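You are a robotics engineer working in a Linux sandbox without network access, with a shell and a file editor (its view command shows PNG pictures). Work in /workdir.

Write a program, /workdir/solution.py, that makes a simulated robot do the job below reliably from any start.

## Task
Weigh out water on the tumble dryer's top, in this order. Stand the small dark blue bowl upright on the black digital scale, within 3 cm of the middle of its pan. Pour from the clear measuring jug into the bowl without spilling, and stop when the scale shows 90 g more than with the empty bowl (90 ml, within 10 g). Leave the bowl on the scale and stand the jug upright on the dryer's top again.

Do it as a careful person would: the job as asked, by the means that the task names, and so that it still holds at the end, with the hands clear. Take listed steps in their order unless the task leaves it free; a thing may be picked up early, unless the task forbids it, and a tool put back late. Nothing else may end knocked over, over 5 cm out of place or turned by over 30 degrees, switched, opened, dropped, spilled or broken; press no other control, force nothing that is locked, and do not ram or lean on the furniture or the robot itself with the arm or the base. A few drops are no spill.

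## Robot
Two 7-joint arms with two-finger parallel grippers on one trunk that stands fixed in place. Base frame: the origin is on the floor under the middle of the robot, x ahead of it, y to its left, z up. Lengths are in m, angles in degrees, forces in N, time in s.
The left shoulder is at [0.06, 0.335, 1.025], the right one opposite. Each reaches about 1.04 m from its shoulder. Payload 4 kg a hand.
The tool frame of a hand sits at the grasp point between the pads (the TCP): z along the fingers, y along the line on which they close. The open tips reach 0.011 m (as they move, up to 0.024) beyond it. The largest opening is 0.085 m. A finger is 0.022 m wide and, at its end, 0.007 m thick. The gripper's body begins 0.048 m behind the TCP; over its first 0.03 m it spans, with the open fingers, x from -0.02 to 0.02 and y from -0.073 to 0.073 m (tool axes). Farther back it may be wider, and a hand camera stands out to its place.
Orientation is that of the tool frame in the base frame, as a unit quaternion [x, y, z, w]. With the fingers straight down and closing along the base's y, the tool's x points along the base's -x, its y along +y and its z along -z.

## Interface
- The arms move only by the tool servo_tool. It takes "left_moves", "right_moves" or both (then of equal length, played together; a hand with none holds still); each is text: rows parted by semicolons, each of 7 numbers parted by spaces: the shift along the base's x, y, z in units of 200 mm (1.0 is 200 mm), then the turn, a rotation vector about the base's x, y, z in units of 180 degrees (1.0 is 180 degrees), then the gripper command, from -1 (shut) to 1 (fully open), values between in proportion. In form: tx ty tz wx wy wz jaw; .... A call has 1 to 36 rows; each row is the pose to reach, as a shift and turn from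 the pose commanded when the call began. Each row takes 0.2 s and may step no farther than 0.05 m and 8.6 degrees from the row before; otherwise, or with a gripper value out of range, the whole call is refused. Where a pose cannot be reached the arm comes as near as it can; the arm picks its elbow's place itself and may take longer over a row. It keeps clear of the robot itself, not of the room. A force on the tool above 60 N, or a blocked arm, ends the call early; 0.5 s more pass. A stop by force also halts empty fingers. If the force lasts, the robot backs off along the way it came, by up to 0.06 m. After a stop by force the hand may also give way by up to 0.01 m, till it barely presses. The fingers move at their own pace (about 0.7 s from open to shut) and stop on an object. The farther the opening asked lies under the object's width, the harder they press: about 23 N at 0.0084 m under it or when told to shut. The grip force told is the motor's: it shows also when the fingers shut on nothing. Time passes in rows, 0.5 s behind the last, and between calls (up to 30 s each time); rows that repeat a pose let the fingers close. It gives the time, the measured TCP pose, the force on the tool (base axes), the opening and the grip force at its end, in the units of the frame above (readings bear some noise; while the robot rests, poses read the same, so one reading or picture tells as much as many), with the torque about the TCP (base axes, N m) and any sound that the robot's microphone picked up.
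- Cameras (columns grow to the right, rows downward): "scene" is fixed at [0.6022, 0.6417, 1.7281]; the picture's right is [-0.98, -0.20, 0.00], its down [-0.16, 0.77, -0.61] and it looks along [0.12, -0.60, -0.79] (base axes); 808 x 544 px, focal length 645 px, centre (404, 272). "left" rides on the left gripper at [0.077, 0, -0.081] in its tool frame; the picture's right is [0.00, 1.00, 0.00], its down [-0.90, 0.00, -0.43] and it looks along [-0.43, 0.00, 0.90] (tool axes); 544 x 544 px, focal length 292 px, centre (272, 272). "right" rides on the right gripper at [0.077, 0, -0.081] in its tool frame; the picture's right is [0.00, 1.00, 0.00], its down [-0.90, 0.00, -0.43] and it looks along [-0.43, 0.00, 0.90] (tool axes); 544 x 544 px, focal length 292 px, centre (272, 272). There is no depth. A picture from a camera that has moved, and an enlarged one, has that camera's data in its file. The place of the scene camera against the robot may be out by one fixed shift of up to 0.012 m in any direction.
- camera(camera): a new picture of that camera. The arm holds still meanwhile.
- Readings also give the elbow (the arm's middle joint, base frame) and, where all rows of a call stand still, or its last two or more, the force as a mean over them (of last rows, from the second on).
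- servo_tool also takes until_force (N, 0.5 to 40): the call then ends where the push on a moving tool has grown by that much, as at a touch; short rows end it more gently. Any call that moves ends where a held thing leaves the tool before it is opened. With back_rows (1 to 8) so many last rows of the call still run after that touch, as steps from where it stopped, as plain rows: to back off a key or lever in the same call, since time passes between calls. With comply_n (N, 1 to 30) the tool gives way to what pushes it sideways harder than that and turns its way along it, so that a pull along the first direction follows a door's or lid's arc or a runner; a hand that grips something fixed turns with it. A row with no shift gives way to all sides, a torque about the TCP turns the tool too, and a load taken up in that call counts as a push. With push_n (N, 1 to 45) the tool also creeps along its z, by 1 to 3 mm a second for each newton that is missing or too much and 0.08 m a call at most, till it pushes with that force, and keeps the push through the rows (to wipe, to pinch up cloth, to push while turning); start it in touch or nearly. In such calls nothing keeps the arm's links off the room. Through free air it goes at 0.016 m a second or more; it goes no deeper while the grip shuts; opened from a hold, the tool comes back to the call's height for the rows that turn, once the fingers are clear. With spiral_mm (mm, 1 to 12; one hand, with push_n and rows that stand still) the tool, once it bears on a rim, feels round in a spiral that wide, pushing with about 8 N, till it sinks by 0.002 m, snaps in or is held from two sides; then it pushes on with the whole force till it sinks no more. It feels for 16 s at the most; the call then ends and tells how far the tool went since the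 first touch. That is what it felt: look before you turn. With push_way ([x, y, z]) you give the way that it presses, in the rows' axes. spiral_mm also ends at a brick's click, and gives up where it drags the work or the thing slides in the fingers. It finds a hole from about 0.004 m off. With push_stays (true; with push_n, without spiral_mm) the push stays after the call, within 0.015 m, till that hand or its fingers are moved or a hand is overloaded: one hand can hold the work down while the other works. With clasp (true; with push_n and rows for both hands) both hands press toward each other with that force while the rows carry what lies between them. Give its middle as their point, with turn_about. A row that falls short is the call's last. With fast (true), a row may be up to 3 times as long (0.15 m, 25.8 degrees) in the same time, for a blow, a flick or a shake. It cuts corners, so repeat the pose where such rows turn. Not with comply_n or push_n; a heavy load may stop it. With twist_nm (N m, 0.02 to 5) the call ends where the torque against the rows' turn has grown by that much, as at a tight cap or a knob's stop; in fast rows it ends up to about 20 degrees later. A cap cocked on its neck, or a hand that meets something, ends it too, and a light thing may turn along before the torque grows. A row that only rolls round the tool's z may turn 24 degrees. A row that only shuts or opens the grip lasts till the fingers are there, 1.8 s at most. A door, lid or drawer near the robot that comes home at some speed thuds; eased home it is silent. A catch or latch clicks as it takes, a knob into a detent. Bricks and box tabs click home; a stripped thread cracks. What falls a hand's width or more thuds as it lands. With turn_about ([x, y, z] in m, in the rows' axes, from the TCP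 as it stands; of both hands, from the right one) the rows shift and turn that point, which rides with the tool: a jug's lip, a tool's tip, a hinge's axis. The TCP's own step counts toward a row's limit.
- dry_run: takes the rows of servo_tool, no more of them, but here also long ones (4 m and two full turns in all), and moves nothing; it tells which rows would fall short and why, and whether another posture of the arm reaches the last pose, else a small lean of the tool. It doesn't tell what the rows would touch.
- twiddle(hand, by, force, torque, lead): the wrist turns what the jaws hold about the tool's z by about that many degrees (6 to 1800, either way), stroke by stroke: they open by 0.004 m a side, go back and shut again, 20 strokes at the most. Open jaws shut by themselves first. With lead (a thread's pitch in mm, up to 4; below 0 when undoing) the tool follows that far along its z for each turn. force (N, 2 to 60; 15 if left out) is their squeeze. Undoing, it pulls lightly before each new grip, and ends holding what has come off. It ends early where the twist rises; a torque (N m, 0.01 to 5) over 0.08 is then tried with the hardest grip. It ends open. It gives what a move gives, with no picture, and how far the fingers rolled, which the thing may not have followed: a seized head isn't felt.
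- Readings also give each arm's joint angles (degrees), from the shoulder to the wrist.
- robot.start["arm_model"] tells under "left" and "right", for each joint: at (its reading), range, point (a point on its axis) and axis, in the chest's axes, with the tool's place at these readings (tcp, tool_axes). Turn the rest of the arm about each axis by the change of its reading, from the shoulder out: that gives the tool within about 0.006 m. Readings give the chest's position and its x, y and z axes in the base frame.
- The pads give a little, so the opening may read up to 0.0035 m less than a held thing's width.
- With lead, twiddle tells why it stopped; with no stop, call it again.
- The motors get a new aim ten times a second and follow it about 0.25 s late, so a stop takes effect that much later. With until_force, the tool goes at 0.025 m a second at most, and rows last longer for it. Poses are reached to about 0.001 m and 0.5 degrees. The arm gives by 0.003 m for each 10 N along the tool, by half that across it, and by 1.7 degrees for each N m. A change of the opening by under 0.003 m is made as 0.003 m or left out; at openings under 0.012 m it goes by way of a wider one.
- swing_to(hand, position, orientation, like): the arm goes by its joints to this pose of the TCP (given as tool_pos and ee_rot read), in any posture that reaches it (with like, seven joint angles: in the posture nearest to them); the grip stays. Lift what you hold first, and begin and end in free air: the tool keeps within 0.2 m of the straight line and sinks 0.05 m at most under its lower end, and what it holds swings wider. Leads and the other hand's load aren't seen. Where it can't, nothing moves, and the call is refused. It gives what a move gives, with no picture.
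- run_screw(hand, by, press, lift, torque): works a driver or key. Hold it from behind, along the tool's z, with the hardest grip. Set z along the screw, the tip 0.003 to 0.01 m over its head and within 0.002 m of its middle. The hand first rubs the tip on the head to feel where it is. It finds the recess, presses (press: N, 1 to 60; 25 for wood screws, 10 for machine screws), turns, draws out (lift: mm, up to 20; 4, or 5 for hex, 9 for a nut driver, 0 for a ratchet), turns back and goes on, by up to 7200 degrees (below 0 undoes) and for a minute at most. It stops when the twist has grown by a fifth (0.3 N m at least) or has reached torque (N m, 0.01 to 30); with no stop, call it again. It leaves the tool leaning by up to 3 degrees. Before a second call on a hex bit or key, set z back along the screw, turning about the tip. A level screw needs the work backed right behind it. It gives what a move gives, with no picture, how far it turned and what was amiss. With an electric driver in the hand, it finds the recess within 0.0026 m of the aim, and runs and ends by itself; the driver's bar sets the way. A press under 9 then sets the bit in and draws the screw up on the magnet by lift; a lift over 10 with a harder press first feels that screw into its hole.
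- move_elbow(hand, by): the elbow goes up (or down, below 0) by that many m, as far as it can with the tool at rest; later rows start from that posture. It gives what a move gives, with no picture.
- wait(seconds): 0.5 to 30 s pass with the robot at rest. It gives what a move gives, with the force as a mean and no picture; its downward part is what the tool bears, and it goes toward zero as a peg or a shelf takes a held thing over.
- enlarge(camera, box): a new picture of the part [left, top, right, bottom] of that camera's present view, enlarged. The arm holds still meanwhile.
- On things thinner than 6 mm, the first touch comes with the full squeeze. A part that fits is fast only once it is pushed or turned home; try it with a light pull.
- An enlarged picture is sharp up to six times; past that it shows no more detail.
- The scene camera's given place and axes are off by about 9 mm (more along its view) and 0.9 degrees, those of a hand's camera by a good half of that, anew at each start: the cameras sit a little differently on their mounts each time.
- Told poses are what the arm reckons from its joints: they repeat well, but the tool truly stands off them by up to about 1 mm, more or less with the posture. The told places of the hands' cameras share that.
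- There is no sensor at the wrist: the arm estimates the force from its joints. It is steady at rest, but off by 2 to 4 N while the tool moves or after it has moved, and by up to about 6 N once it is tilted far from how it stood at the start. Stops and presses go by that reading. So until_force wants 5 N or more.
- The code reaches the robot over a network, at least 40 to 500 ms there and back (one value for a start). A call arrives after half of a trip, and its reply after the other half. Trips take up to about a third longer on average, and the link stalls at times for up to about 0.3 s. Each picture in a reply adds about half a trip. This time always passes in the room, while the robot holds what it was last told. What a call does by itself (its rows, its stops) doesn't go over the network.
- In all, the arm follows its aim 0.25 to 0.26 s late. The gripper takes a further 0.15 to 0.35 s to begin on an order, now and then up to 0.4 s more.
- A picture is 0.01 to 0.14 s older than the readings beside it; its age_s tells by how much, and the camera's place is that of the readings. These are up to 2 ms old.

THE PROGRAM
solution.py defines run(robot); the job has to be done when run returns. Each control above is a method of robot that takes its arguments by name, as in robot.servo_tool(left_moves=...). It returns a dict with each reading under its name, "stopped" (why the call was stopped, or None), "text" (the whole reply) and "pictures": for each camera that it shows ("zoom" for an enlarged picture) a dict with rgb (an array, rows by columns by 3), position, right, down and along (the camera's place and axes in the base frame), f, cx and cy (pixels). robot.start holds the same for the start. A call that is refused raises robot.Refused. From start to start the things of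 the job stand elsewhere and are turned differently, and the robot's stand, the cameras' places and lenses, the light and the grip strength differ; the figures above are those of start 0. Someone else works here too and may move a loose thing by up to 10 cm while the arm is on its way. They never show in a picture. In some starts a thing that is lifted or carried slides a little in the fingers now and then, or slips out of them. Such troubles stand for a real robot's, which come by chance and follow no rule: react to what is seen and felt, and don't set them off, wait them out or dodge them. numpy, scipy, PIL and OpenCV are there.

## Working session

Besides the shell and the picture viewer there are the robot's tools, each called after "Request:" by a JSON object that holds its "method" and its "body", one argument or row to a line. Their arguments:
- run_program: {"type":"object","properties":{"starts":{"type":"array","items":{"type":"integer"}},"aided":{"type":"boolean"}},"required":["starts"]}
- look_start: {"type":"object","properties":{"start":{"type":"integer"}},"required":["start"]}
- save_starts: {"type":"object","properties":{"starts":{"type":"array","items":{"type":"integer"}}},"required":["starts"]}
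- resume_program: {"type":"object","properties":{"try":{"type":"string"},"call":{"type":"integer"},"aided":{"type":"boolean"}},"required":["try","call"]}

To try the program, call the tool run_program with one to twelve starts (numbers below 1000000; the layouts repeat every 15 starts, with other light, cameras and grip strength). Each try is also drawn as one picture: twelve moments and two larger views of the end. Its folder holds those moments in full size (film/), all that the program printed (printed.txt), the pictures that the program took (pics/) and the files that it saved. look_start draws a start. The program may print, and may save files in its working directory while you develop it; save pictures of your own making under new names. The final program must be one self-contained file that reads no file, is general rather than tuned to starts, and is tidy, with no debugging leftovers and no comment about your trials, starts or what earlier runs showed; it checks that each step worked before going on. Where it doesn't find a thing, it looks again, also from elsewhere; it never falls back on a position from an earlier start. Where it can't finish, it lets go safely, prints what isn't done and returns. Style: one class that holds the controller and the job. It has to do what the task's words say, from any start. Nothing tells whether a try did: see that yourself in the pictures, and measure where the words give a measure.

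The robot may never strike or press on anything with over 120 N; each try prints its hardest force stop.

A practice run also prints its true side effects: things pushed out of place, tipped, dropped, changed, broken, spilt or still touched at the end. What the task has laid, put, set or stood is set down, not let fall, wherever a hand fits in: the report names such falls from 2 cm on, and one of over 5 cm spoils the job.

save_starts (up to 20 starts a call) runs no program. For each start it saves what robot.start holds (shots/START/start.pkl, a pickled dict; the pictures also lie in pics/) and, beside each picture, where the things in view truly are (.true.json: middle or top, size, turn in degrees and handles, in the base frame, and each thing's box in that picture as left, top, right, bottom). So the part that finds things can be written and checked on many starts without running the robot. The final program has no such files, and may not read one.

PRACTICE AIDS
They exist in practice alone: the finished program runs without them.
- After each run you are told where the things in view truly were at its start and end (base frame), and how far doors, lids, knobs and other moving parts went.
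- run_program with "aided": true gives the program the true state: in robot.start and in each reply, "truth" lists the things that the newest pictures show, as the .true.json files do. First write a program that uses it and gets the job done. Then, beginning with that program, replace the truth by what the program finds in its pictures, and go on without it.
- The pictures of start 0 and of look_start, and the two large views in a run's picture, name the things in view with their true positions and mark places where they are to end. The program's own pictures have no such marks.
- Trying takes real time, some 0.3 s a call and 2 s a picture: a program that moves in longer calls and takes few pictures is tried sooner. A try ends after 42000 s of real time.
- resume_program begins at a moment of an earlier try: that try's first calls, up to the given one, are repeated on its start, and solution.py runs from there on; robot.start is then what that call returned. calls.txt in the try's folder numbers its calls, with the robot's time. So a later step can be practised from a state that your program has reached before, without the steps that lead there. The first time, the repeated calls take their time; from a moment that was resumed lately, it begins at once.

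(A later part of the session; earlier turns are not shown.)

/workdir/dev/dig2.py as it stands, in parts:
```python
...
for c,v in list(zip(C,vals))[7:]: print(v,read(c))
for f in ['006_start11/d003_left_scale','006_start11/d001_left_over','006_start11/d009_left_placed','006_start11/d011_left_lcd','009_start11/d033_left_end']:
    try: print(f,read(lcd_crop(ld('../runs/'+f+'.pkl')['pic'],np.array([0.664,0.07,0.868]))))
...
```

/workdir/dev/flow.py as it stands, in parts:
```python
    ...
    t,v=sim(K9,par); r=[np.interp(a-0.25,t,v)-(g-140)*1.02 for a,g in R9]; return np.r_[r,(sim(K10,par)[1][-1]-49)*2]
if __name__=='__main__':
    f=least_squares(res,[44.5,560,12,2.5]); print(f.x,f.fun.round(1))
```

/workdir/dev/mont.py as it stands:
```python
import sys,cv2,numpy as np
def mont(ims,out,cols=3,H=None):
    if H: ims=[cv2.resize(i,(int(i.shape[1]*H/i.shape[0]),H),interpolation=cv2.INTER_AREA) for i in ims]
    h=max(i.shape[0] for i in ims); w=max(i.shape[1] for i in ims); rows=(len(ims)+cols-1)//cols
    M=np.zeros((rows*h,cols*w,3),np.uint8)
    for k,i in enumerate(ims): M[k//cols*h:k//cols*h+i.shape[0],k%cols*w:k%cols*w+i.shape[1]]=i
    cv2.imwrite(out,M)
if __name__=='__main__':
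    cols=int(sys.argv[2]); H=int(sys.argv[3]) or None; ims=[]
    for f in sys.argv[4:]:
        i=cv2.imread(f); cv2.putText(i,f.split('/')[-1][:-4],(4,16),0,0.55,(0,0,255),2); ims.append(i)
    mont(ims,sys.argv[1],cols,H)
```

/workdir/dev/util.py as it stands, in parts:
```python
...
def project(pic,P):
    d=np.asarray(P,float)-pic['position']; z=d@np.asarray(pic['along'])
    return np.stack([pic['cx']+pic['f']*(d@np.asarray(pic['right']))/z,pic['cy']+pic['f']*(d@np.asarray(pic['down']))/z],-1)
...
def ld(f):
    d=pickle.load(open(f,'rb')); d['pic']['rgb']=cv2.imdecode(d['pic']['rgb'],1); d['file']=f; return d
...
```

Request:
{"method": "resume_program", "body": {
  "try": "013_start27",
  "call": 65,
  "aided": true
}}

```text
start 27: the program ran to its end; ended at 225 s after 61 calls; force stops 0; side effects: none; picture: runs/014_start27/film.png
truly, at the start (base frame, m): lather bowl middle [0.938, 0.156, 0.871], turned 145.0 degrees; powder scale pan top [0.768, 0.02, 0.868], turned -90.0 degrees; water jug middle [0.762, -0.222, 0.922], turned 82.0 degrees; tumble dryer top top [0.882, 0.0, 0.85], turned -90.0 degrees; powder scale tare button middle [0.664, -0.035, 0.869], slid to -0.0 (shut 0.0, open 0.002); tumble dryer program dial middle [0.583, 0.005, 0.776], turned to 0.0 degrees (shut 0.0, open 315.0); tumble dryer water tank middle [0.665, 0.188, 0.768], slid to 0.0 (shut 0.0, open 0.2); powder scale middle [0.75, 0.02, 0.859], turned -90.0 degrees
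truly, at the end (base frame, m): lather bowl middle [0.766, 0.019, 0.889], turned 141.0 degrees; powder scale pan top [0.768, 0.02, 0.868], turned -90.0 degrees; water jug middle [0.757, -0.207, 0.922], turned -75.0 degrees; tumble dryer top top [0.882, 0.0, 0.85], turned -90.0 degrees; vinegar bowl middle [0.74, -0.46, 0.876], turned -90.0 degrees; kettle switch middle [0.903, -0.178, 0.888], turned to 0.0 degrees (shut 0.0, open 14.0); tumble dryer start button middle [0.591, -0.255, 0.76], slid to -0.0 (shut 0.0, open 0.002); tumble dryer power button middle [0.591, -0.15, 0.76], slid to -0.0 (shut 0.0, open 0.002); powder scale tare button middle [0.664, -0.035, 0.869], slid to -0.0 (shut 0.0, open 0.002); kettle middle [1.0, -0.154, 0.964], turned -90.0 degrees; powder scale middle [0.75, 0.02, 0.859], turned -90.0 degrees; kettle lid middle [1.001, -0.126, 1.065], turned to -0.0 degrees (shut 0.0, open 82.0); kettle base middle [1.0, -0.122, 0.861], turned -90.0 degrees; lid middle [1.02, -0.53, 0.964], turned -98.0 degrees; tumble dryer program dial middle [0.583, 0.005, 0.776], turned to 0.0 degrees (shut 0.0, open 315.0); laundry pod tub middle [1.02, -0.53, 0.908], turned -98.0 degrees
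truly, parts that move: powder scale tare button slides from 0 (shut) to 2 (open) mm: -0 at the start, -0 to -0 on the way, -0 at the end; tumble dryer program dial turns from 0 (shut) to 315 (open) degrees: 0 at the start, 0 to 0 on the way, 0 at the end; tumble dryer water tank slides from 0 (shut) to 200 (open) mm: 0 at the start, 0 to 0 on the way, 0 at the end; tumble dryer power button slides from 0 (shut) to 2 (open) mm: -0 at the start, -0 to -0 on the way, -0 at the end; tumble dryer start button slides from 0 (shut) to 2 (open) mm: -0 at the start, -0 to -0 on the way, -0 at the end; kettle lid turns from 0 (shut) to 82 (open) degrees: -0 at the start, -0 to -0 on the way, -0 at the end; kettle switch turns from 0 (shut) to 14 (open) degrees: 0 at the start, 0 to 0 on the way, 0 at the end; cold tap turns from 0 (shut) to 85 (open) degrees: 0 at the start, 0 to 0 on the way, 0 at the end
jug [0.752, -0.214, 0.922] -76.0 0
=> 15 0.1 0.01 gap 0.0106 0.0125 force 22.8 [0.752, -0.214, 0.923] 0 [0.755, -0.22, 0.939] 9
jug [0.754, -0.215, 0.922] -77.0 0
=> 30 0.095 0.01 gap 0.0099 0.0109 force 22.6 [0.755, -0.216, 0.923] 0 [0.756, -0.219, 0.945] 5
jug [0.753, -0.214, 0.922] -77.0 0
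=> 30 0.095 0.004 gap 0.0106 0.0112 force 22.5 [0.756, -0.214, 0.923] 0 [0.756, -0.217, 0.945] 5
jug [0.753, -0.21, 0.922] -76.0 0
=> 40 0.088 0.004 gap 0.0106 0.0106 force 22.9 [0.76, -0.209, 0.923] 0 [0.759, -0.211, 0.946] 3
jug [0.758, -0.207, 0.922] -77.0 0
=> 15 0.1 0.002 gap 0.0099 0.0119 force 22.9 [0.759, -0.207, 0.923] 0 [0.76, -0.213, 0.94] 8
jug [0.756, -0.206, 0.922] -75.0 0
=> 15 0.1 0.01 gap 0.0106 0.0125 force 22.3 [0.756, -0.207, 0.923] 0 [0.759, -0.212, 0.939] 9
```

```bash
cd /workdir/runs; grep "=>" 014*/printed.txt
```

```text
=> 15 0.1 0.01 gap 0.0106 0.0125 force 22.8 [0.752, -0.214, 0.923] 0 [0.755, -0.22, 0.939] 9
=> 30 0.095 0.01 gap 0.0099 0.0109 force 22.6 [0.755, -0.216, 0.923] 0 [0.756, -0.219, 0.945] 5
=> 30 0.095 0.004 gap 0.0106 0.0112 force 22.5 [0.756, -0.214, 0.923] 0 [0.756, -0.217, 0.945] 5
=> 40 0.088 0.004 gap 0.0106 0.0106 force 22.9 [0.76, -0.209, 0.923] 0 [0.759, -0.211, 0.946] 3
=> 15 0.1 0.002 gap 0.0099 0.0119 force 22.9 [0.759, -0.207, 0.923] 0 [0.76, -0.213, 0.94] 8
=> 15 0.1 0.01 gap 0.0106 0.0125 force 22.3 [0.756, -0.207, 0.923] 0 [0.759, -0.212, 0.939] 9
```

```bash
cd /workdir/dev; cat > pc.py <<'E'
from util import *
import time
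UP=np.array([0.,0.,1.]); TOP=0.85; PAN=0.868
def heading(deg):
    a=np.radians(deg); return np.stack([np.cos(a),np.sin(a),0*a],-1)
def proj(pic,P):
    v=(np.asarray(P,np.float32)-np.float32(pic['position']))@np.float32([pic['right'],pic['down'],pic['along']]).T
    return v[...,:2]*(np.float32(pic['f'])/np.maximum(v[...,2:],1e-3))+np.float32([pic['cx']-0.5,pic['cy']-0.5])
def sample(im,uv):
    out=cv2.remap(im,uv.reshape(-1,uv.shape[-2],2),None,cv2.INTER_LINEAR); return out.reshape(uv.shape[:-1]+im.shape[2:])
def tones(pic):
    lg=np.log(cv2.GaussianBlur(pic['rgb'].astype(np.float32),(0,0),0.7)+12); blue=lg[...,2]-lg[...,0]
    return lg.mean(2),blue-np.median(blue)
def edges(pic,eps=0.012,wc=2.0):
    light,blue=tones(pic); num=0; den=eps**2
    for ch in (light,wc*blue):
        g=(cv2.Sobel(ch,cv2.CV_32F,1,0)+1j*cv2.Sobel(ch,cv2.CV_32F,0,1))/8; num=num+g*g; den=den+np.abs(g)**2
    q=-num/den; return np.dstack([q.real,q.imag]).astype(np.float32)
def support(field,pic,curves,places):
    uv=proj(pic,places[:,None,None]+curves).reshape(len(places),-1,2,2)
    q=sample(field,uv.mean(2)); t=uv[:,:,1]-uv[:,:,0]
    return ((q[...,0]*(t[...,0]**2-t[...,1]**2)+q[...,1]*2*t[...,0]*t[...,1])/((t**2).sum(-1)+1e-9))
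def segs(P): return np.stack([P[:-1],P[1:]],1)
def ring(r,z,n=48): return segs(heading(np.linspace(0,360,n+1))*r/np.cos(np.pi/n)+UP*z)
def grid(c,span,step):
    a=np.arange(-span,span+1e-9,step); X,Y=np.meshgrid(a,a); return np.asarray(c)+np.stack([X.ravel(),Y.ravel(),0*X.ravel()],-1)
def blur(field,pic,at,m): return cv2.GaussianBlur(field,(0,0),max(0.5,m*pic['f']/np.linalg.norm(at-pic['position'])))
def files(tag,runs='01[23]*'): return sorted(glob.glob('../runs/%s/d*_%s.pkl'%(runs,tag)))
def name(f): return f.split('/')[-2][9:]+':'+f.split('/')[-1][1:4]
def jugtruth(d):
    t=d['truth']['water jug']; o=np.array(t['centre'])-0.0135*heading(t['yaw']); o[2]=TOP; return o,t['yaw']
E
cat > tb.py <<'E'
from pc import *
RIM=np.concatenate([ring(0.044,0.043),ring(0.041,0.043)])
def find_bowl(pic,near,span,pan):
    f=edges(pic,0.02); light,blue=tones(pic); pl=grid(near,span,0.004)
    def lift(pl): pl[:,2]=np.where((np.abs(pl[:,0]-pan[0]+0.018)<0.11)&(np.abs(pl[:,1]-pan[1])<0.085),PAN,TOP); return pl
    pl=lift(pl); disc=np.concatenate([ring(r,0.043,16)[:,0] for r in (0.025,0.034,0.042)])
    b=np.minimum(sample(blue,proj(pic,pl[:,None]+disc)),0.4).mean(1); pl=pl[b>0.1]; b=b[b>0.1]
    if not len(pl): return None
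    s=support(blur(f,pic,near,0.002),pic,RIM[::2],pl).mean(1)*b
    pl=lift(grid(pl[s.argmax()],0.005,0.001)); s2=support(blur(f,pic,near,0.0006),pic,RIM,pl).mean(1)
    return pl[s2.argmax()],s2.max(),b[s.argmax()]
if __name__=='__main__':
  for tag in ['left_over','left_bowlhover','left_bowlat','left_placed','left_watch','right_over','scene_all']:
    out=[]
    for f in files(tag):
        d=ld(f); B=np.array(d['truth']['lather bowl']['centre']); pan=np.array(d['truth']['powder scale pan']['top']); t=time.process_time()
        wide='hover' not in tag and 'at' !=tag[-2:]
        r=find_bowl(d['pic'],np.array([0.8,0.05,TOP]) if wide else np.r_[B[:2],TOP]+[0.05,0.03,0],0.35 if wide else 0.14,pan)
        out.append((name(f),None) if r is None else (name(f),((r[0]-B)[:2]*1000).round().astype(int).tolist(),round(float(r[1]),2),round(float(r[2]),2)))
    print(tag,round(time.process_time()-t,2),' '.join(str(o).replace(' ','').replace("'",'') for o in out))
E
python3 tb.py
```

```text
left_over 0.1 (10:002,[-5,2],0.77,0.32) (14:002,[1,-1],0.77,0.31) (5:002,[4,-5],0.96,0.35) (7:002,[-2,-4],0.88,0.36) (15:002,[3,-4],0.82,0.33) (16:002,[-3,-2],0.94,0.36) (17:002,[-2,0],0.94,0.38) (18:002,[-9,5],0.89,0.34) (19:002,[0,5],0.87,0.34) (21:002,[1,5],0.89,0.34) (23:002,[5,-3],0.79,0.34) (24:002,[-7,-6],0.91,0.3) (26:002,[-3,2],0.83,0.34) (27:002,[4,7],0.72,0.35) (28:002,[4,-1],0.84,0.33)
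left_bowlhover 0.04 (10:006,[-4,3],0.6,0.11) (14:006,[-1,0],0.63,0.1) (5:006,[4,-1],0.71,0.23) (7:006,[-2,-3],0.62,0.22) (15:006,[0,1],0.64,0.2) (16:006,[-15,-2],0.6,0.26) (16:007,[1,-3],0.7,0.28) (16:008,[1,-3],0.62,0.25) (17:006,[-3,3],0.62,0.23) (18:006,[-4,0],0.68,0.24) (19:006,[7,-4],0.67,0.25) (19:007,[-2,6],0.64,0.21) (19:008,[-2,2],0.61,0.19) (21:006,[-1,5],0.71,0.22) (23:006,[-1,4],0.57,0.13) (23:007,[3,-7],0.5,0.12) (23:008,[-3,1],0.58,0.14) (24:006,[6,3],0.46,0.14) (24:007,[4,4],0.55,0.12) (24:008,[2,4],0.57,0.13) (26:006,[-4,0],0.62,0.24) (27:006,[-7,2],0.66,0.18) (28:006,[1,3],0.66,0.23)
left_bowlat 0.04 (10:007,[-5,3],0.48,0.18) (14:007,[-3,1],0.44,0.12) (5:007,[3,0],0.44,0.11) (7:007,[-4,-1],0.34,0.12) (15:007,[1,3],0.35,0.12) (16:009,[4,-2],0.41,0.17) (17:007,[0,-1],0.56,0.28) (18:007,None) (19:009,[-1,4],0.41,0.1) (21:007,[0,8],0.54,0.12) (23:009,[4,-1],0.35,0.11) (24:009,None) (26:007,[-1,-1],0.32,0.13) (27:007,[-4,-3],0.42,0.12) (28:007,[3,5],0.48,0.15)
left_placed 0.09 (10:011,[-8,3],0.86,0.36) (14:011,[-1,0],0.87,0.35) (5:011,[5,-1],0.87,0.31) (7:011,[-2,-5],0.84,0.35) (15:011,[3,-5],0.85,0.37) (16:013,[-3,-2],0.85,0.35) (17:011,[-1,-1],0.9,0.37) (18:011,[-9,4],0.91,0.36) (19:013,[0,4],0.86,0.36) (21:011,[1,6],0.82,0.35) (23:013,[3,-3],0.83,0.37) (24:013,[-7,1],0.89,0.35) (26:011,[-3,-1],0.85,0.36) (27:011,[1,0],0.81,0.37) (28:011,[5,-1],0.85,0.35)
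left_watch 0.11 (10:024,[-9,6],0.84,0.33) (14:019,[-7,2],0.83,0.33) (5:024,[0,-4],0.82,0.32) (7:024,[-6,1],0.76,0.35) (15:024,[2,-3],0.69,0.35) (16:026,[-4,-2],0.78,0.34) (17:029,[-2,-2],0.57,0.26) (18:024,None) (19:026,[0,5],0.75,0.35) (21:024,[2,5],0.79,0.35) (23:021,[3,-3],0.65,0.36) (24:031,[-4,-2],0.86,0.32) (26:029,[-5,1],0.72,0.35) (27:029,[-4,7],0.74,0.35) (28:024,[3,-3],0.77,0.34)
right_over 0.09 (10:003,[9,6],0.76,0.27) (10:013,[5,2],0.81,0.33) (14:003,[7,7],0.77,0.26) (14:013,[4,5],0.79,0.3) (5:003,[-5,7],0.56,0.2) (5:013,[-3,5],0.8,0.25) (7:003,[1,-4],0.86,0.26) (7:013,[-1,-2],0.82,0.29) (15:003,[2,-1],0.65,0.24) (15:013,[0,-1],0.84,0.31) (16:003,[1,-2],0.9,0.27) (16:015,[-1,1],0.86,0.31) (17:003,[-4,-2],0.52,0.17) (17:013,[-4,-2],0.55,0.19) (18:003,[0,8],0.82,0.29) (18:013,[-3,6],0.84,0.31) (19:003,[3,2],0.82,0.26) (19:015,[2,1],0.77,0.31) (21:003,[-1,-12],0.86,0.27) (21:013,[-2,-7],0.85,0.32) (23:003,[-1,9],0.76,0.25) (23:015,[-3,5],0.81,0.3) (24:003,None) (24:015,[2,2],0.81,0.29) (26:003,[-13,-13],0.88,0.24) (26:013,[-9,-6],0.92,0.3) (27:003,[-1,-1],0.79,0.27) (27:013,[-2,0],0.87,0.33) (28:003,[1,-2],0.65,0.26) (28:013,[-1,-2],0.84,0.32)
scene_all 0.11 (10:001,[6,29],0.8,0.27) (14:001,[-4,8],0.72,0.22) (5:001,[-5,14],0.81,0.23) (7:001,[-6,5],0.79,0.23) (15:001,[3,3],0.91,0.37) (16:001,[-12,-3],0.86,0.33) (17:001,[-1,-6],0.82,0.37) (18:001,[6,-12],0.84,0.28) (19:001,[7,25],0.91,0.36) (21:001,[-24,-22],0.77,0.28) (23:001,[8,-27],0.82,0.35) (24:001,[15,10],0.77,0.23) (26:001,[-3,-5],0.86,0.25) (27:001,[12,13],0.77,0.22) (28:001,[1,0],0.89,0.36)
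```

```bash
cd /workdir; ls; ls dev; ls runs; cat dev/a1lib.py
```

```text
dev
pics
runs
shots
solution.py
start0
a1.py
a1lib.py
a2.py
base.py
dig.py
dig2.py
e1.py
e2.py
e3.py
flow.py
g1.py
kin.py
mont.py
p1.py
p2.py
p3.py
pc.py
rd.py
t1.py
tb.py
util.py
002_start5
003_start5
004_start6
005_start14
006_start11
007_start11
008_start11
009_start11
010_start11
011_start11
012_start10
012_start14
012_start5
012_start7
013_start15
013_start16
013_start17
013_start18
013_start19
013_start21
013_start23
013_start24
013_start26
013_start27
013_start28
014_start27
import pickle
import numpy as np, cv2
from scipy.spatial.transform import Rotation
UP=np.array([0.,0.,1.]); TOP=0.85; PAN=0.868
def unit(v):
    v=np.asarray(v,float); return v/np.linalg.norm(v)
def heading(deg): return np.array([np.cos(np.radians(deg)),np.sin(np.radians(deg)),0.])
def azimuth(v): return np.degrees(np.arctan2(v[1],v[0]))
def wrap(d): return (d+180)%360-180
def turn(axis,deg): return Rotation.from_rotvec(unit(axis)*np.radians(deg)).as_matrix()
def frame(z,x):
    z=unit(z); x=np.asarray(x,float); x=unit(x-z*(x@z)); return np.column_stack([x,np.cross(z,x),z])
def pose(p,R=np.eye(3)):
    T=np.eye(4); T[:3,:3]=R; T[:3,3]=p; return T
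def moved(T,d): return pose(d)@T
def inv(T): return np.linalg.inv(T)
def project(pic,P):
    d=np.asarray(P,float)-pic['position']; z=d@np.asarray(pic['along'])
    return np.stack([pic['cx']+pic['f']*(d@np.asarray(pic['right']))/z,pic['cy']+pic['f']*(d@np.asarray(pic['down']))/z],-1)
SH={'left':np.array([.06,.335,1.025]),'right':np.array([.06,-.335,1.025])}
CAM=pose([0.077,0,-0.081],frame([-0.43,0,0.90],[1,0,0]))
class W:
    def __init__(s,robot):
        s.robot=robot; s.state=robot.start; s.aim={h:s.tool(h) for h in SH}; s.gap={h:s.state[h+'_finger_gap'] for h in SH}; s.known={}; s.n=0; s.learn(robot.start)
    def learn(s,r):
        for t in r.get('truth',[]): s.known[t['name']]=t
    def tool(s,h): return pose(s.state[h+'_tool_pos'],Rotation.from_quat(s.state[h+'_ee_rot']).as_matrix())
    def show(s,h,tag=''):
        l=s.state; T=s.tool(h); e=Rotation.from_matrix(T[:3,:3]@s.aim[h][:3,:3].T).as_rotvec(degrees=True)
        print(tag,'t',l['clock'],l[h+'_tool_pos'],'err',np.round((T[:3,3]-s.aim[h][:3,3])*1000,1),np.round(e,2),'F',l[h+'_wrist_force'],'M',l[h+'_moment'],'gap',l[h+'_finger_gap'],'q',np.round(l[h+'_joint angles']).astype(int),l['stopped'] or '')
    def text(s,h,poses):
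        T0=s.aim[h]; jaw=np.clip(s.gap[h]/0.085*2-1,-1,1)
        return ';'.join(' '.join('%.6f'%v for v in np.r_[(T[:3,3]-T0[:3,3])/0.2,Rotation.from_matrix(T[:3,:3]@T0[:3,:3].T).as_rotvec()/np.pi,jaw]) for T in poses)
    def steps(s,A,goals,speed,spin):
        out=[]
        for B in goals:
            rv=Rotation.from_matrix(B[:3,:3]@A[:3,:3].T).as_rotvec(); d=B[:3,3]-A[:3,3]
            n=max(1,int(np.ceil(max(np.linalg.norm(d)/speed,np.degrees(np.linalg.norm(rv))/spin)*5-1e-6)))
            out+=[pose(A[:3,3]+d*k/n,Rotation.from_rotvec(rv*k/n).as_matrix()@A[:3,:3]) for k in range(1,n+1)]; A=B
        return out
    def move(s,h,*goals,speed=0.15,spin=30,gap=None,hold=0,**kw):
        if gap is not None: s.gap[h]=gap
        rows=s.steps(s.aim[h],goals or [s.aim[h]],speed,spin); rows+=rows[-1:]*hold
        for i in range(0,len(rows),36):
            s.state=s.robot.servo_tool(**{h+'_moves':s.text(h,rows[i:i+36])},**kw); s.aim[h]=rows[i:i+36][-1]
            if s.state['stopped']: print('STOP',s.state['stopped']); s.aim[h]=s.tool(h); return False
        return True
    def dry(s,h,*goals):
        r=s.robot.dry_run(**{h+'_moves':s.text(h,goals)}); print('dry',{k:v for k,v in r.items() if k!='truth'})
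    def swing(s,h,T,like):
        s.state=s.robot.swing_to(hand=h,position=T[:3,3].tolist(),orientation=Rotation.from_matrix(T[:3,:3]).as_quat().tolist(),like=like); s.aim[h]=T; s.show(h,'swing')
    def shot(s,cam,tag,at=None,radius=0.1):
        if at is None: r=s.robot.camera(camera=cam); pic=r['pictures'][cam]
        else:
            base=s.robot.start['pictures'][cam]
            if cam!='scene':
                C=s.tool(cam)@CAM; base=dict(base,position=C[:3,3],right=C[:3,1],down=-C[:3,0],along=C[:3,2])
            u,v=project(base,at); w=base['f']*radius/np.linalg.norm(at-base['position']); H,Wd=base['rgb'].shape[:2]
            r=s.robot.enlarge(camera=cam,box=[int(np.clip(u-w,0,Wd-20)),int(np.clip(v-w,0,H-20)),int(np.clip(u+w,20,Wd)),int(np.clip(v+w,20,H))]); pic=r['pictures']['zoom']
        s.learn(r); s.n+=1
        pickle.dump(dict(pic=dict(pic,rgb=cv2.imencode('.png',pic['rgb'])[1]),cam=cam,tag=tag,truth=dict(s.known),tool=None if cam=='scene' else s.tool(cam),gap=s.state.get(cam+'_finger_gap')),open('d%03d_%s_%s.pkl'%(s.n,cam,tag),'wb'))
        return pic
    def view(s,eye,target,top=(1,0,0)): return pose(eye,frame(np.subtract(target,eye),top))@inv(CAM)
    def reach(s,h,T): return np.linalg.norm(T[:3,3]-0.3095*T[:3,2]-SH[h])
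    def jug(s):
        t=s.known['water jug']; o=np.array(t['centre'])-0.0135*heading(t['yaw']); o[2]=TOP; print('jug',t['centre'],t['yaw'],t['tilt']); return pose(o,turn(UP,t['yaw']))
    def pinch(s,foot,az,radius,height,taper,lean,overlap):
        u=heading(az); d=-np.cos(np.radians(taper))*UP-np.sin(np.radians(taper))*u; t=np.cross(UP,u); l=np.radians(lean)
        z=np.cos(l)*d+np.sin(l)*t; x=np.sign(lean)*(np.cos(l)*t-np.sin(l)*d)
        return pose(foot+u*radius+UP*height+d*overlap/2*np.cos(l)+(overlap/2-0.023)*z,frame(z,x))
    def bowl_step(s):
        h='left'; s.swing(h,s.view([0.62,0.15,1.29],[0.62,0.15,TOP]),[15,15,-15,80,15,60,-35]); s.shot(h,'over')
        B=np.array(s.known['lather bowl']['centre']); B[2]=TOP; P=np.array(s.known['powder scale pan']['top'])
        s.shot(h,'bowl',B+UP*0.04,0.08); s.shot(h,'scale',P-[0.018,0,0],0.15)
        best=None
        for lean in (20,30,40,50,58):
          for sg in (1,-1):
            for az in range(0,360,5):
                G=s.pinch(B,az,0.041,0.043,14,sg*lean,0.022)
                off=abs(wrap(azimuth(G[:3,2])-azimuth(B-SH[h])))
                r=max(s.reach(h,G),s.reach(h,moved(G,UP*0.07)))
                c=lean+off*0.3+max(0,r-0.70)*1500+(5 if G[1,3]<B[1] else 0)
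                if best is None or c<best[0]: best=(c,G,lean*sg,az,r)
        G=best[1]; print('bowl grip',best[2:])
        D=moved(G,P-B)
        s.dry(h,moved(G,UP*0.08),G,moved(G,UP*0.035),moved(D,UP*0.017),D)
        s.move(h,moved(G,UP*0.08),gap=0.036); s.show(h,'hover'); s.shot(h,'bowlhover')
        s.move(h,G,speed=0.06); s.show(h,'at'); s.move(h,gap=0,hold=3); s.show(h,'shut'); s.shot(h,'bowlshut'); print(s.known['lather bowl'])
        s.move(h,moved(G,UP*0.035),speed=0.05); s.show(h,'lift'); s.shot(h,'bowllift'); print(s.known['lather bowl'])
        s.move(h,moved(D,UP*0.017),speed=0.1); s.show(h,'over'); s.shot(h,'bowlover'); print(s.known['lather bowl'])
        s.move(h,moved(D,UP*0.0005),speed=0.02); s.show(h,'down')
        s.move(h,gap=0.03,hold=3); s.move(h,moved(D,UP*0.07),speed=0.08); s.show(h,'up'); s.shot(h,'bowlleft');print(s.known['lather bowl'])
        s.move(h,s.view(P+[-0.09,0.10,0.33],P+[-0.07,0.0,0]),gap=0.085); s.show(h,'read'); s.shot(h,'placed'); s.shot(h,'bowlon',P+UP*0.04,0.08); s.shot(h,'lcd',P-[0.104,0,0],0.045)
        s.P=P; s.B=np.array(s.known['lather bowl']['centre']); s.B[2]=PAN
        s.move(h,s.view(P+[-0.12,0.24,0.30],P+[-0.10,0.0,0])); s.show(h,'read')
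    def look_jug(s,first=False):
        h='right'
        if first:
            s.swing(h,s.view([0.62,-0.2,1.30],[0.62,-0.2,TOP]),[15,12,-3,85,11,54,-22]); s.shot(h,'over')
        else: s.shot('scene','all')
        J=s.jug(); o=J[:3,3]
        s.move(h,s.view(o+[-0.10,-0.02,0.40],o+[-0.05,0,0.1]),gap=0.085); s.show(h,'look'); s.shot(h,'jugwide'); s.shot(h,'jug',o+UP*0.1,0.125); s.shot('scene','jug',o+UP*0.07,0.125)
        return s.jug()
    def turn_jug(s,J,spot):
        h='right'; o=J[:3,3]; H=azimuth(J[:3,0]); best=None
        for goal in (-80,-65,-95):
          for delta in (wrap(goal-H),wrap(goal-H)-360*np.sign(wrap(goal-H))):
            for frac in (1,0.75,0.5):
              for lean in (15,-15,25,-25,35,-35):
                for a in list(range(50,126,15))+list(range(-50,-126,-15)):
                    G=inv(J)@s.pinch(o,H+a,0.058,0.145,4,lean,0.03)
                    path=[pose(o+(spot-o)*k,turn(UP,H+delta*frac*k))@G for k in np.linspace(0,1,9)]
                    r=max(s.reach(h,moved(T,UP*0.05)) for T in path); off=max(abs(wrap(azimuth(T[:3,2])-10)) for T in path)
                    c=abs(delta)*0.1+(1-frac)*100+abs(lean)*0.3+max(0,r-0.70)*2000+max(0,off-60)*0.5+max(0,off-100)*5+abs(goal+80)*0.3
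                    if best is None or c<best[0]: best=(c,path,delta,frac,lean,a,r,off)
        path=best[1]; print('turn',best[2:])
        s.dry(h,moved(path[0],UP*0.06),path[0],*[moved(T,UP*0.015) for T in path],path[-1],moved(path[-1],UP*0.06))
        s.move(h,moved(path[0],UP*0.07),gap=0.036); s.show(h,'hover'); s.shot(h,'rimhover')
        s.move(h,path[0],speed=0.06); s.move(h,gap=0,hold=3); s.show(h,'shut'); s.shot(h,'rimshut'); s.jug()
        s.move(h,moved(path[0],UP*0.015),speed=0.02,hold=2); s.show(h,'lift'); s.shot(h,'rimlift'); s.jug()
        s.move(h,*[moved(T,UP*0.015) for T in path[1:]],speed=0.05,spin=25); s.show(h,'turned'); s.shot(h,'rimturned'); s.jug()
        s.move(h,path[-1],speed=0.02); s.show(h,'down'); s.move(h,gap=0.03,hold=3); s.move(h,moved(path[-1],UP*0.07),speed=0.08)
    def take_jug(s,J):
        h='right'; pitch=np.radians(15); z=np.array([0,np.cos(pitch),-np.sin(pitch)])
        G=J@pose(np.array([0.095,0,0.100])-0.010*z,frame(z,UP)); pre=moved(G,-G[:3,2]*0.09)
        s.move(h,s.view([0.55,-0.3,1.25],[0.65,-0.3,TOP]))
        s.swing(h,pose([pre[0,3]-0.03,pre[1,3],1.10],pre[:3,:3]),[-15,50,-30,110,-3,-63,28])
        s.move(h,pre,gap=0.028); s.show(h,'pre'); s.shot(h,'handlepre')
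        s.move(h,G,speed=0.05); s.show(h,'at'); s.shot(h,'handleat'); s.jug()
        s.move(h,gap=0,hold=3); s.show(h,'shut'); s.shot(h,'handleshut'); J=s.jug()
        s.G=inv(J)@G; s.J0=J
        s.move(h,moved(G,UP*0.025),speed=0.02,hold=2); s.show(h,'lift'); s.shot(h,'handlelift'); s.jug()
    def pour_pose(s,tilt):
        P=90; R=turn(heading(P+90),tilt-3)@turn(UP,P+180); Rt=turn(heading(P+90),tilt)@turn(UP,P+180); lip=np.array([-0.073,0,0.145])
        z=np.interp(tilt,[0,25,35,45,60],[1.02,0.995,0.977,0.962,0.945]); back=np.interp(tilt,[0,25],[0.05,0.015])
        L=s.B-heading(P)*back; L[2]=z
        grip=L-Rt@lip+Rt@s.G[:3,3]
        return pose(grip,R@s.G[:3,:3])
    def pour(s):
        h='right'; lcd=s.P-[0.104,0,0]
        s.move(h,s.pour_pose(3),speed=0.06); s.show(h,'carry'); s.shot('left','held'); s.jug()
        s.move(h,*[s.pour_pose(t) for t in range(5,31,5)],speed=0.06,spin=10); s.show(h,'30'); s.shot('left','held'); s.shot('scene','held',s.B+[0,-0.06,0.08],0.16); s.jug()
    def run(s):
        s.bowl_step()
        J=s.look_jug(True); spot=s.P+[-0.05,-0.21,0]; spot[2]=TOP
        for k in range(3):
            if -115<azimuth(J[:3,0])<-45: break
            s.turn_jug(J,spot); J=s.look_jug()
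        s.take_jug(J); s.pour()
```

```bash
cd /workdir; cat dev/a2.py; echo ------; cat dev/p3.py
```

```text
# aided data collection on top of a1lib
class V(W):
    def bowl(s):
        t=s.known['lather bowl']; print('bowl',t['centre'],t['tilt']); return np.r_[t['centre'][:2],TOP]
    def pan(s):
        t=s.known['powder scale pan']; print('pan',t['top'],t['yaw']); return np.array(t['top'])
    def ok(s,h,*goals):
        r=s.robot.dry_run(**{h+'_moves':s.text(h,goals)})
        if 'every row is in reach' not in r['text']: print('DRY',r['text'])
    def over(s,h):
        sg=1 if h=='left' else -1
        s.swing(h,s.view([0.55,0.19*sg,1.29],[0.67,0.17*sg,TOP]),[15,15,-15,80,15,60,-35] if sg>0 else [-15,15,0,85,0,54,0])
    def plan_bowl(s,B,P):
        h='left'; best=None
        for lean in (20,30,40,50,58):
          for sg in (1,-1):
            for az in range(0,360,5):
                G=s.pinch(B,az,0.041,0.043,14,sg*lean,0.022)
                off=abs(wrap(azimuth(G[:3,2])-azimuth(B-SH[h])))
                r=max(s.reach(h,G),s.reach(h,moved(G,UP*0.07)),s.reach(h,moved(G,P-B+UP*0.07)))
                c=lean+off*0.3+max(0,r-0.70)*1500+(5 if G[1,3]<B[1] else 0)
                if best is None or c<best[0]: best=(c,G,lean*sg,az,r)
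        print('bowl grip',best[2:]); return best[1]
    def bowl_step(s):
        h='left'; s.over('right'); s.over(h); s.shot(h,'over'); s.shot('right','over')
        B=s.bowl(); P=s.pan(); s.jug(); s.shot(h,'bowl',B+UP*0.04,0.08); s.shot('right','scale',P-[0.018,0,0],0.15)
        for k in range(3):
            G=s.plan_bowl(B,P); s.ok(h,moved(G,UP*0.07),G,moved(G,P-B))
            s.move(h,moved(G,UP*0.07),gap=0.036); s.show(h,'hover'); s.shot(h,'bowlhover'); B0=B; B=s.bowl()
            if np.linalg.norm(B-B0)<0.003: break
            print('MOVED bowl')
        s.move(h,G,speed=0.06,until_force=10); s.shot(h,'bowlat'); s.bowl(); s.move(h,gap=0,hold=3); s.show(h,'shut'); s.bowl()
        s.move(h,moved(G,UP*0.032),speed=0.05); s.show(h,'lift'); s.shot(h,'bowllift'); s.bowl()
        for k in range(3):
            D=moved(G,P-B); s.move(h,moved(D,UP*0.014),speed=0.1); s.show(h,'over'); s.shot(h,'bowlover'); s.shot('right','bowlover'); s.bowl(); P0=P; P=s.pan()
            if np.linalg.norm(P-P0)<0.003: break
            print('MOVED scale')
        s.move(h,moved(D,UP*0.0005),speed=0.02); s.show(h,'down')
        s.move(h,gap=0.03,hold=3); s.move(h,moved(D,UP*0.07),speed=0.08)
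        s.gap[h]=0.085; s.move(h,s.view([0.55,0.19,1.29],[0.67,0.17,TOP])); s.show(h,'back'); s.shot(h,'placed'); s.shot(h,'scale',P-[0.018,0,0],0.15); s.B=s.bowl(); s.B[2]=PAN; s.P=s.pan()
    def look_jug(s):
        h='right'; o=s.jug()[:3,3]
        s.move(h,s.view(o+[-0.08,-0.01,0.40],o+[-0.03,0,0.1]),gap=0.085); s.show(h,'look'); s.shot(h,'jugwide'); o=s.jug()[:3,3]; s.shot(h,'jug',o+UP*0.11,0.125)
        return s.jug()
    def handle(s,J):
        pitch=np.radians(15); z=np.array([0,np.cos(pitch),-np.sin(pitch)]); G=J@pose(np.array([0.095,0,0.100])-0.010*z,frame(z,UP)); return G,moved(G,-G[:3,2]*0.08)
    def graspable(s,J):
        G,pre=s.handle(J); return -115<azimuth(J[:3,0])<-45 and s.reach('right',pre)>0.255
    def turn_jug(s,J,spot):
        h='right'; o=J[:3,3]; H=azimuth(J[:3,0]); best=None
        for goal in (-90,-75,-60,-105):
          if not s.graspable(pose(spot,turn(UP,goal))): continue
          for delta in (wrap(goal-H),wrap(goal-H)-360*np.sign(wrap(goal-H))):
            for frac in (1,0.75,0.5):
              for lean in (15,-15,25,-25,35,-35):
                for a in list(range(50,126,15))+list(range(-50,-126,-15)):
                    G=inv(J)@s.pinch(o,H+a,0.058,0.145,4,lean,0.03)
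                    path=[pose(o+(spot-o)*k,turn(UP,H+delta*frac*k))@G for k in np.linspace(0,1,5)]
                    r=max(s.reach(h,moved(T,UP*0.06)) for T in path); off=max(abs(wrap(azimuth(T[:3,2])-10)) for T in path)
                    c=abs(delta)*0.1+(1-frac)*100+abs(lean)*0.3+max(0,r-0.70)*2000+max(0,off-60)*0.5+max(0,off-90)*5+abs(goal+85)*0.3
                    if best is None or c<best[0]: best=(c,G,delta,frac,lean,a,r,off)
        print('turn',best[2:]); path=[pose(o+(spot-o)*k,turn(UP,H+best[2]*best[3]*k))@best[1] for k in np.linspace(0,1,9)]
        s.ok(h,moved(path[0],UP*0.06),path[0],*[moved(T,UP*0.015) for T in path],path[-1],moved(path[-1],UP*0.06))
        s.move(h,moved(path[0],UP*0.06),gap=0.036); s.show(h,'hover'); s.shot(h,'rimhover')
        if np.linalg.norm(s.jug()[:3,3]-o)>0.003: print('MOVED jug'); return
        s.move(h,path[0],speed=0.06,until_force=10); s.move(h,gap=0,hold=3); s.show(h,'shut')
        s.move(h,moved(path[0],UP*0.015),speed=0.02,hold=2); s.show(h,'lift')
        s.move(h,*[moved(T,UP*0.015) for T in path[1:]],speed=0.05,spin=25); s.show(h,'turned'); s.shot(h,'rimturned'); s.jug()
        s.move(h,moved(path[-1],-UP*0.004),speed=0.02,until_force=10); s.show(h,'down'); s.move(h,gap=0.03,hold=3); s.move(h,moved(path[-1],UP*0.07),speed=0.08)
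    def take_jug(s,J):
        h='right'; G,pre=s.handle(J)
        s.move(h,s.view([0.55,-0.3,1.27],[0.65,-0.3,TOP]))
        s.swing(h,pose([pre[0,3],pre[1,3],1.10],pre[:3,:3]),[-15,50,-30,110,-3,-63,28])
        s.shot(h,'handlehigh')
        for k in range(3):
            s.ok(h,pre,G); s.move(h,pre,gap=0.028); s.show(h,'pre'); s.shot(h,'handlepre'); J0=J; J=s.jug(); G,pre=s.handle(J)
            if np.linalg.norm(J[:3,3]-J0[:3,3])<0.003: break
            print('MOVED jug')
        s.move(h,G,speed=0.05,until_force=10); s.show(h,'at'); s.shot(h,'handleat'); s.jug()
        s.move(h,gap=0,hold=3); s.show(h,'shut')
        s.swing('left',s.view(s.P+[-0.19,0.12,0.23],s.P+[-0.05,-0.03,0.03],top=(1,-0.4,1)),[-20,42,-34,130,24,-55,6]); s.show('left','watch'); s.shot('left','watch'); s.shot('left','lcd',s.P-[0.104,0,0],0.05); J=s.jug()
        s.G=inv(J)@G; s.J0=J
        s.move(h,moved(G,UP*0.025),speed=0.02,hold=2); s.show(h,'lift'); s.shot(h,'handlelift'); s.jug()
    def pp(s,tilt,ahead=0.0,clear=0.012):
        P=90; R=turn(heading(P+90),tilt-3)@turn(UP,P+180); Rt=turn(heading(P+90),tilt)@turn(UP,P+180); lip=np.array([-0.073,0,0.145])
        c,n=np.cos(np.radians(tilt)),np.sin(np.radians(tilt)); back,down=0.023*c+0.145*n,0.145*c-0.023*n
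        z=max(0.85+down,0.911+(0.044+ahead)*down/back)+clear if tilt>30 else 0.868+down+0.012
        L=s.B+heading(P)*ahead; L[2]=z
        return pose(L-Rt@lip+Rt@s.G[:3,3],R@s.G[:3,:3])
    def run(s):
        s.shot('scene','all'); s.bowl_step(); h='right'
        s.shot(h,'over'); J=s.look_jug(); spot=s.P+[-0.02,-0.22,0]; spot[2]=TOP; spot[0]=max(spot[0],0.72)
        for k in range(4):
            if s.graspable(J): break
            s.turn_jug(J,spot); s.move(h,gap=0.085); s.shot(h,'after'); J=s.look_jug()
        s.take_jug(J)
        s.move(h,s.pp(3,-0.045),speed=0.06); s.move(h,s.pp(15,-0.03),speed=0.06,spin=10); s.show(h,'15'); s.shot('left','held'); s.shot('left','heldzoom',s.B+[0,-0.1,0.09],0.14); s.shot(h,'held'); s.jug()
        s.ok(h,*[s.pp(t) for t in range(35,66,10)])
        D=s.J0@s.G; s.move(h,s.pp(3,-0.045),moved(D,UP*0.025),moved(D,UP*0.008),speed=0.06,spin=15)
        s.move(h,moved(D,-UP*0.006),speed=0.012,until_force=10); s.show(h,'down')
        s.move(h,gap=0.028,hold=3); s.move(h,moved(s.aim[h],-s.aim[h][:3,2]*0.08),speed=0.06); s.shot(h,'out'); s.jug(); s.move(h,moved(s.aim[h],UP*0.12))
def run(robot):
    import sys; sys.stdout=open('log.txt','w',buffering=1); V(robot).run()
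------
def pour_pose(s,tilt,ahead=0.0,clear=0.012):
    P=90; R=turn(heading(P+90),tilt-3)@turn(UP,P+180); Rt=turn(heading(P+90),tilt)@turn(UP,P+180); lip=np.array([-0.073,0,0.145])
    c,n=np.cos(np.radians(tilt)),np.sin(np.radians(tilt)); back,down=0.023*c+0.145*n,0.145*c-0.023*n
    z=max(0.85+down,0.911+(0.044+ahead)*down/back)+clear
    L=s.B+heading(P)*ahead; L[2]=z
    return pose(L-Rt@lip+Rt@s.G[:3,3],R@s.G[:3,:3])
X=np.linspace(1,300,300); F=X-(X**-1.5+2.84e-4)**(-2/3)
def run(robot):
    r=robot.camera(camera='left'); robot.start['pictures'].update(r['pictures'])
    s=W(robot); h='right'
    s.P=np.array([0.768,0.07,0.868]); s.B=np.array([0.768,0.069,PAN]); pitch=np.radians(15); z=np.array([0,np.cos(pitch),-np.sin(pitch)])
    s.G=pose(np.array([0.095,0,0.100])-0.010*z,frame(z,UP)); s.aim[h]=s.pour_pose(30); s.gap[h]=0; lcd=s.P-[0.104,0,0]
    s.move('left',s.view(s.P+[-0.23,0.10,0.18],s.P+[-0.04,-0.04,0.04],top=(1,-0.4,1)))
    mid=s.P+[-0.05,-0.005,0.025]; keep=[]
    def rd():
        C=s.tool('left')@CAM; base=dict(robot.start['pictures']['left'],position=C[:3,3],right=C[:3,1],down=-C[:3,0],along=C[:3,2])
        u,v=project(base,mid); w=115
        pic=robot.enlarge(camera='left',box=[int(u-w),int(v-w),int(u+w),int(v+w)])['pictures']['zoom']; keep.append(pic); g=read(pic,lcd); print('read',g,flush=True); return g
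    zero=rd(); s.shot('left','t30'); s.shot('right','t30')
    s.move(h,*[pour_pose(s,t) for t in (34,37,40)],spin=8); at=40
    base=560*np.tan(np.radians(44.5)); got=0
    for k in range(6):
        rest=90-got
        if rest<4: break
        want=17 if k==0 else rest if rest<=30 else min(50,0.65*rest)
        th=np.degrees(np.arctan((base+np.interp(want,F,X))/560))
        rows=[pour_pose(s,t) for t in np.linspace(at,th,max(4,int(np.ceil((th-at)/2.2)))+1)[1:]]+[pour_pose(s,th)]*6+[pour_pose(s,th-3.5),pour_pose(s,th-7)]; at=th-7
        s.state=robot.servo_tool(right_moves=s.text(h,rows)); s.aim[h]=rows[-1]; s.show(h,'pulse')
        rd(); g=rd()-zero; m=g-got; got=g
        base=560*np.tan(np.radians(th))-np.interp(m,F,X)+m
        print('theta %.2f want %.1f got %d total %d base %.1f base-got %.1f'%(th,want,m,got,base,base-got),flush=True)
    s.shot('left','after'); s.shot('right','after')
    J=pose([0.718,-0.14,TOP],turn(UP,-90)); D=J@s.G
    T=pour_pose(s,30); s.move(h,T,moved(D,UP*0.03),spin=20,speed=0.08); s.show(h,'upright'); s.shot('left','upright'); s.shot('right','upright'); s.jug()
    s.move(h,moved(D,UP*0.008),speed=0.04); s.show(h,'near')
    s.move(h,moved(D,-UP*0.006),speed=0.012,until_force=10); s.show(h,'down'); print(s.tool(h)[:3,3]-D[:3,3]); s.shot('right','down'); s.jug()
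    s.move(h,gap=0.028,hold=3); s.show(h,'open'); s.move(h,moved(s.aim[h],-s.aim[h][:3,2]*0.09),speed=0.06); s.show(h,'out'); s.shot('right','out'); s.jug(); rd()
    s.move(h,moved(s.aim[h],UP*0.12)); s.shot('scene','jug',J[:3,3]+UP*0.07,0.125); s.shot('left','end')
    for k,pic in enumerate(keep): pickle.dump(dict(pic=dict(pic,rgb=cv2.imencode('.png',pic['rgb'])[1])),open('z%03d.pkl'%k,'wb'))
```

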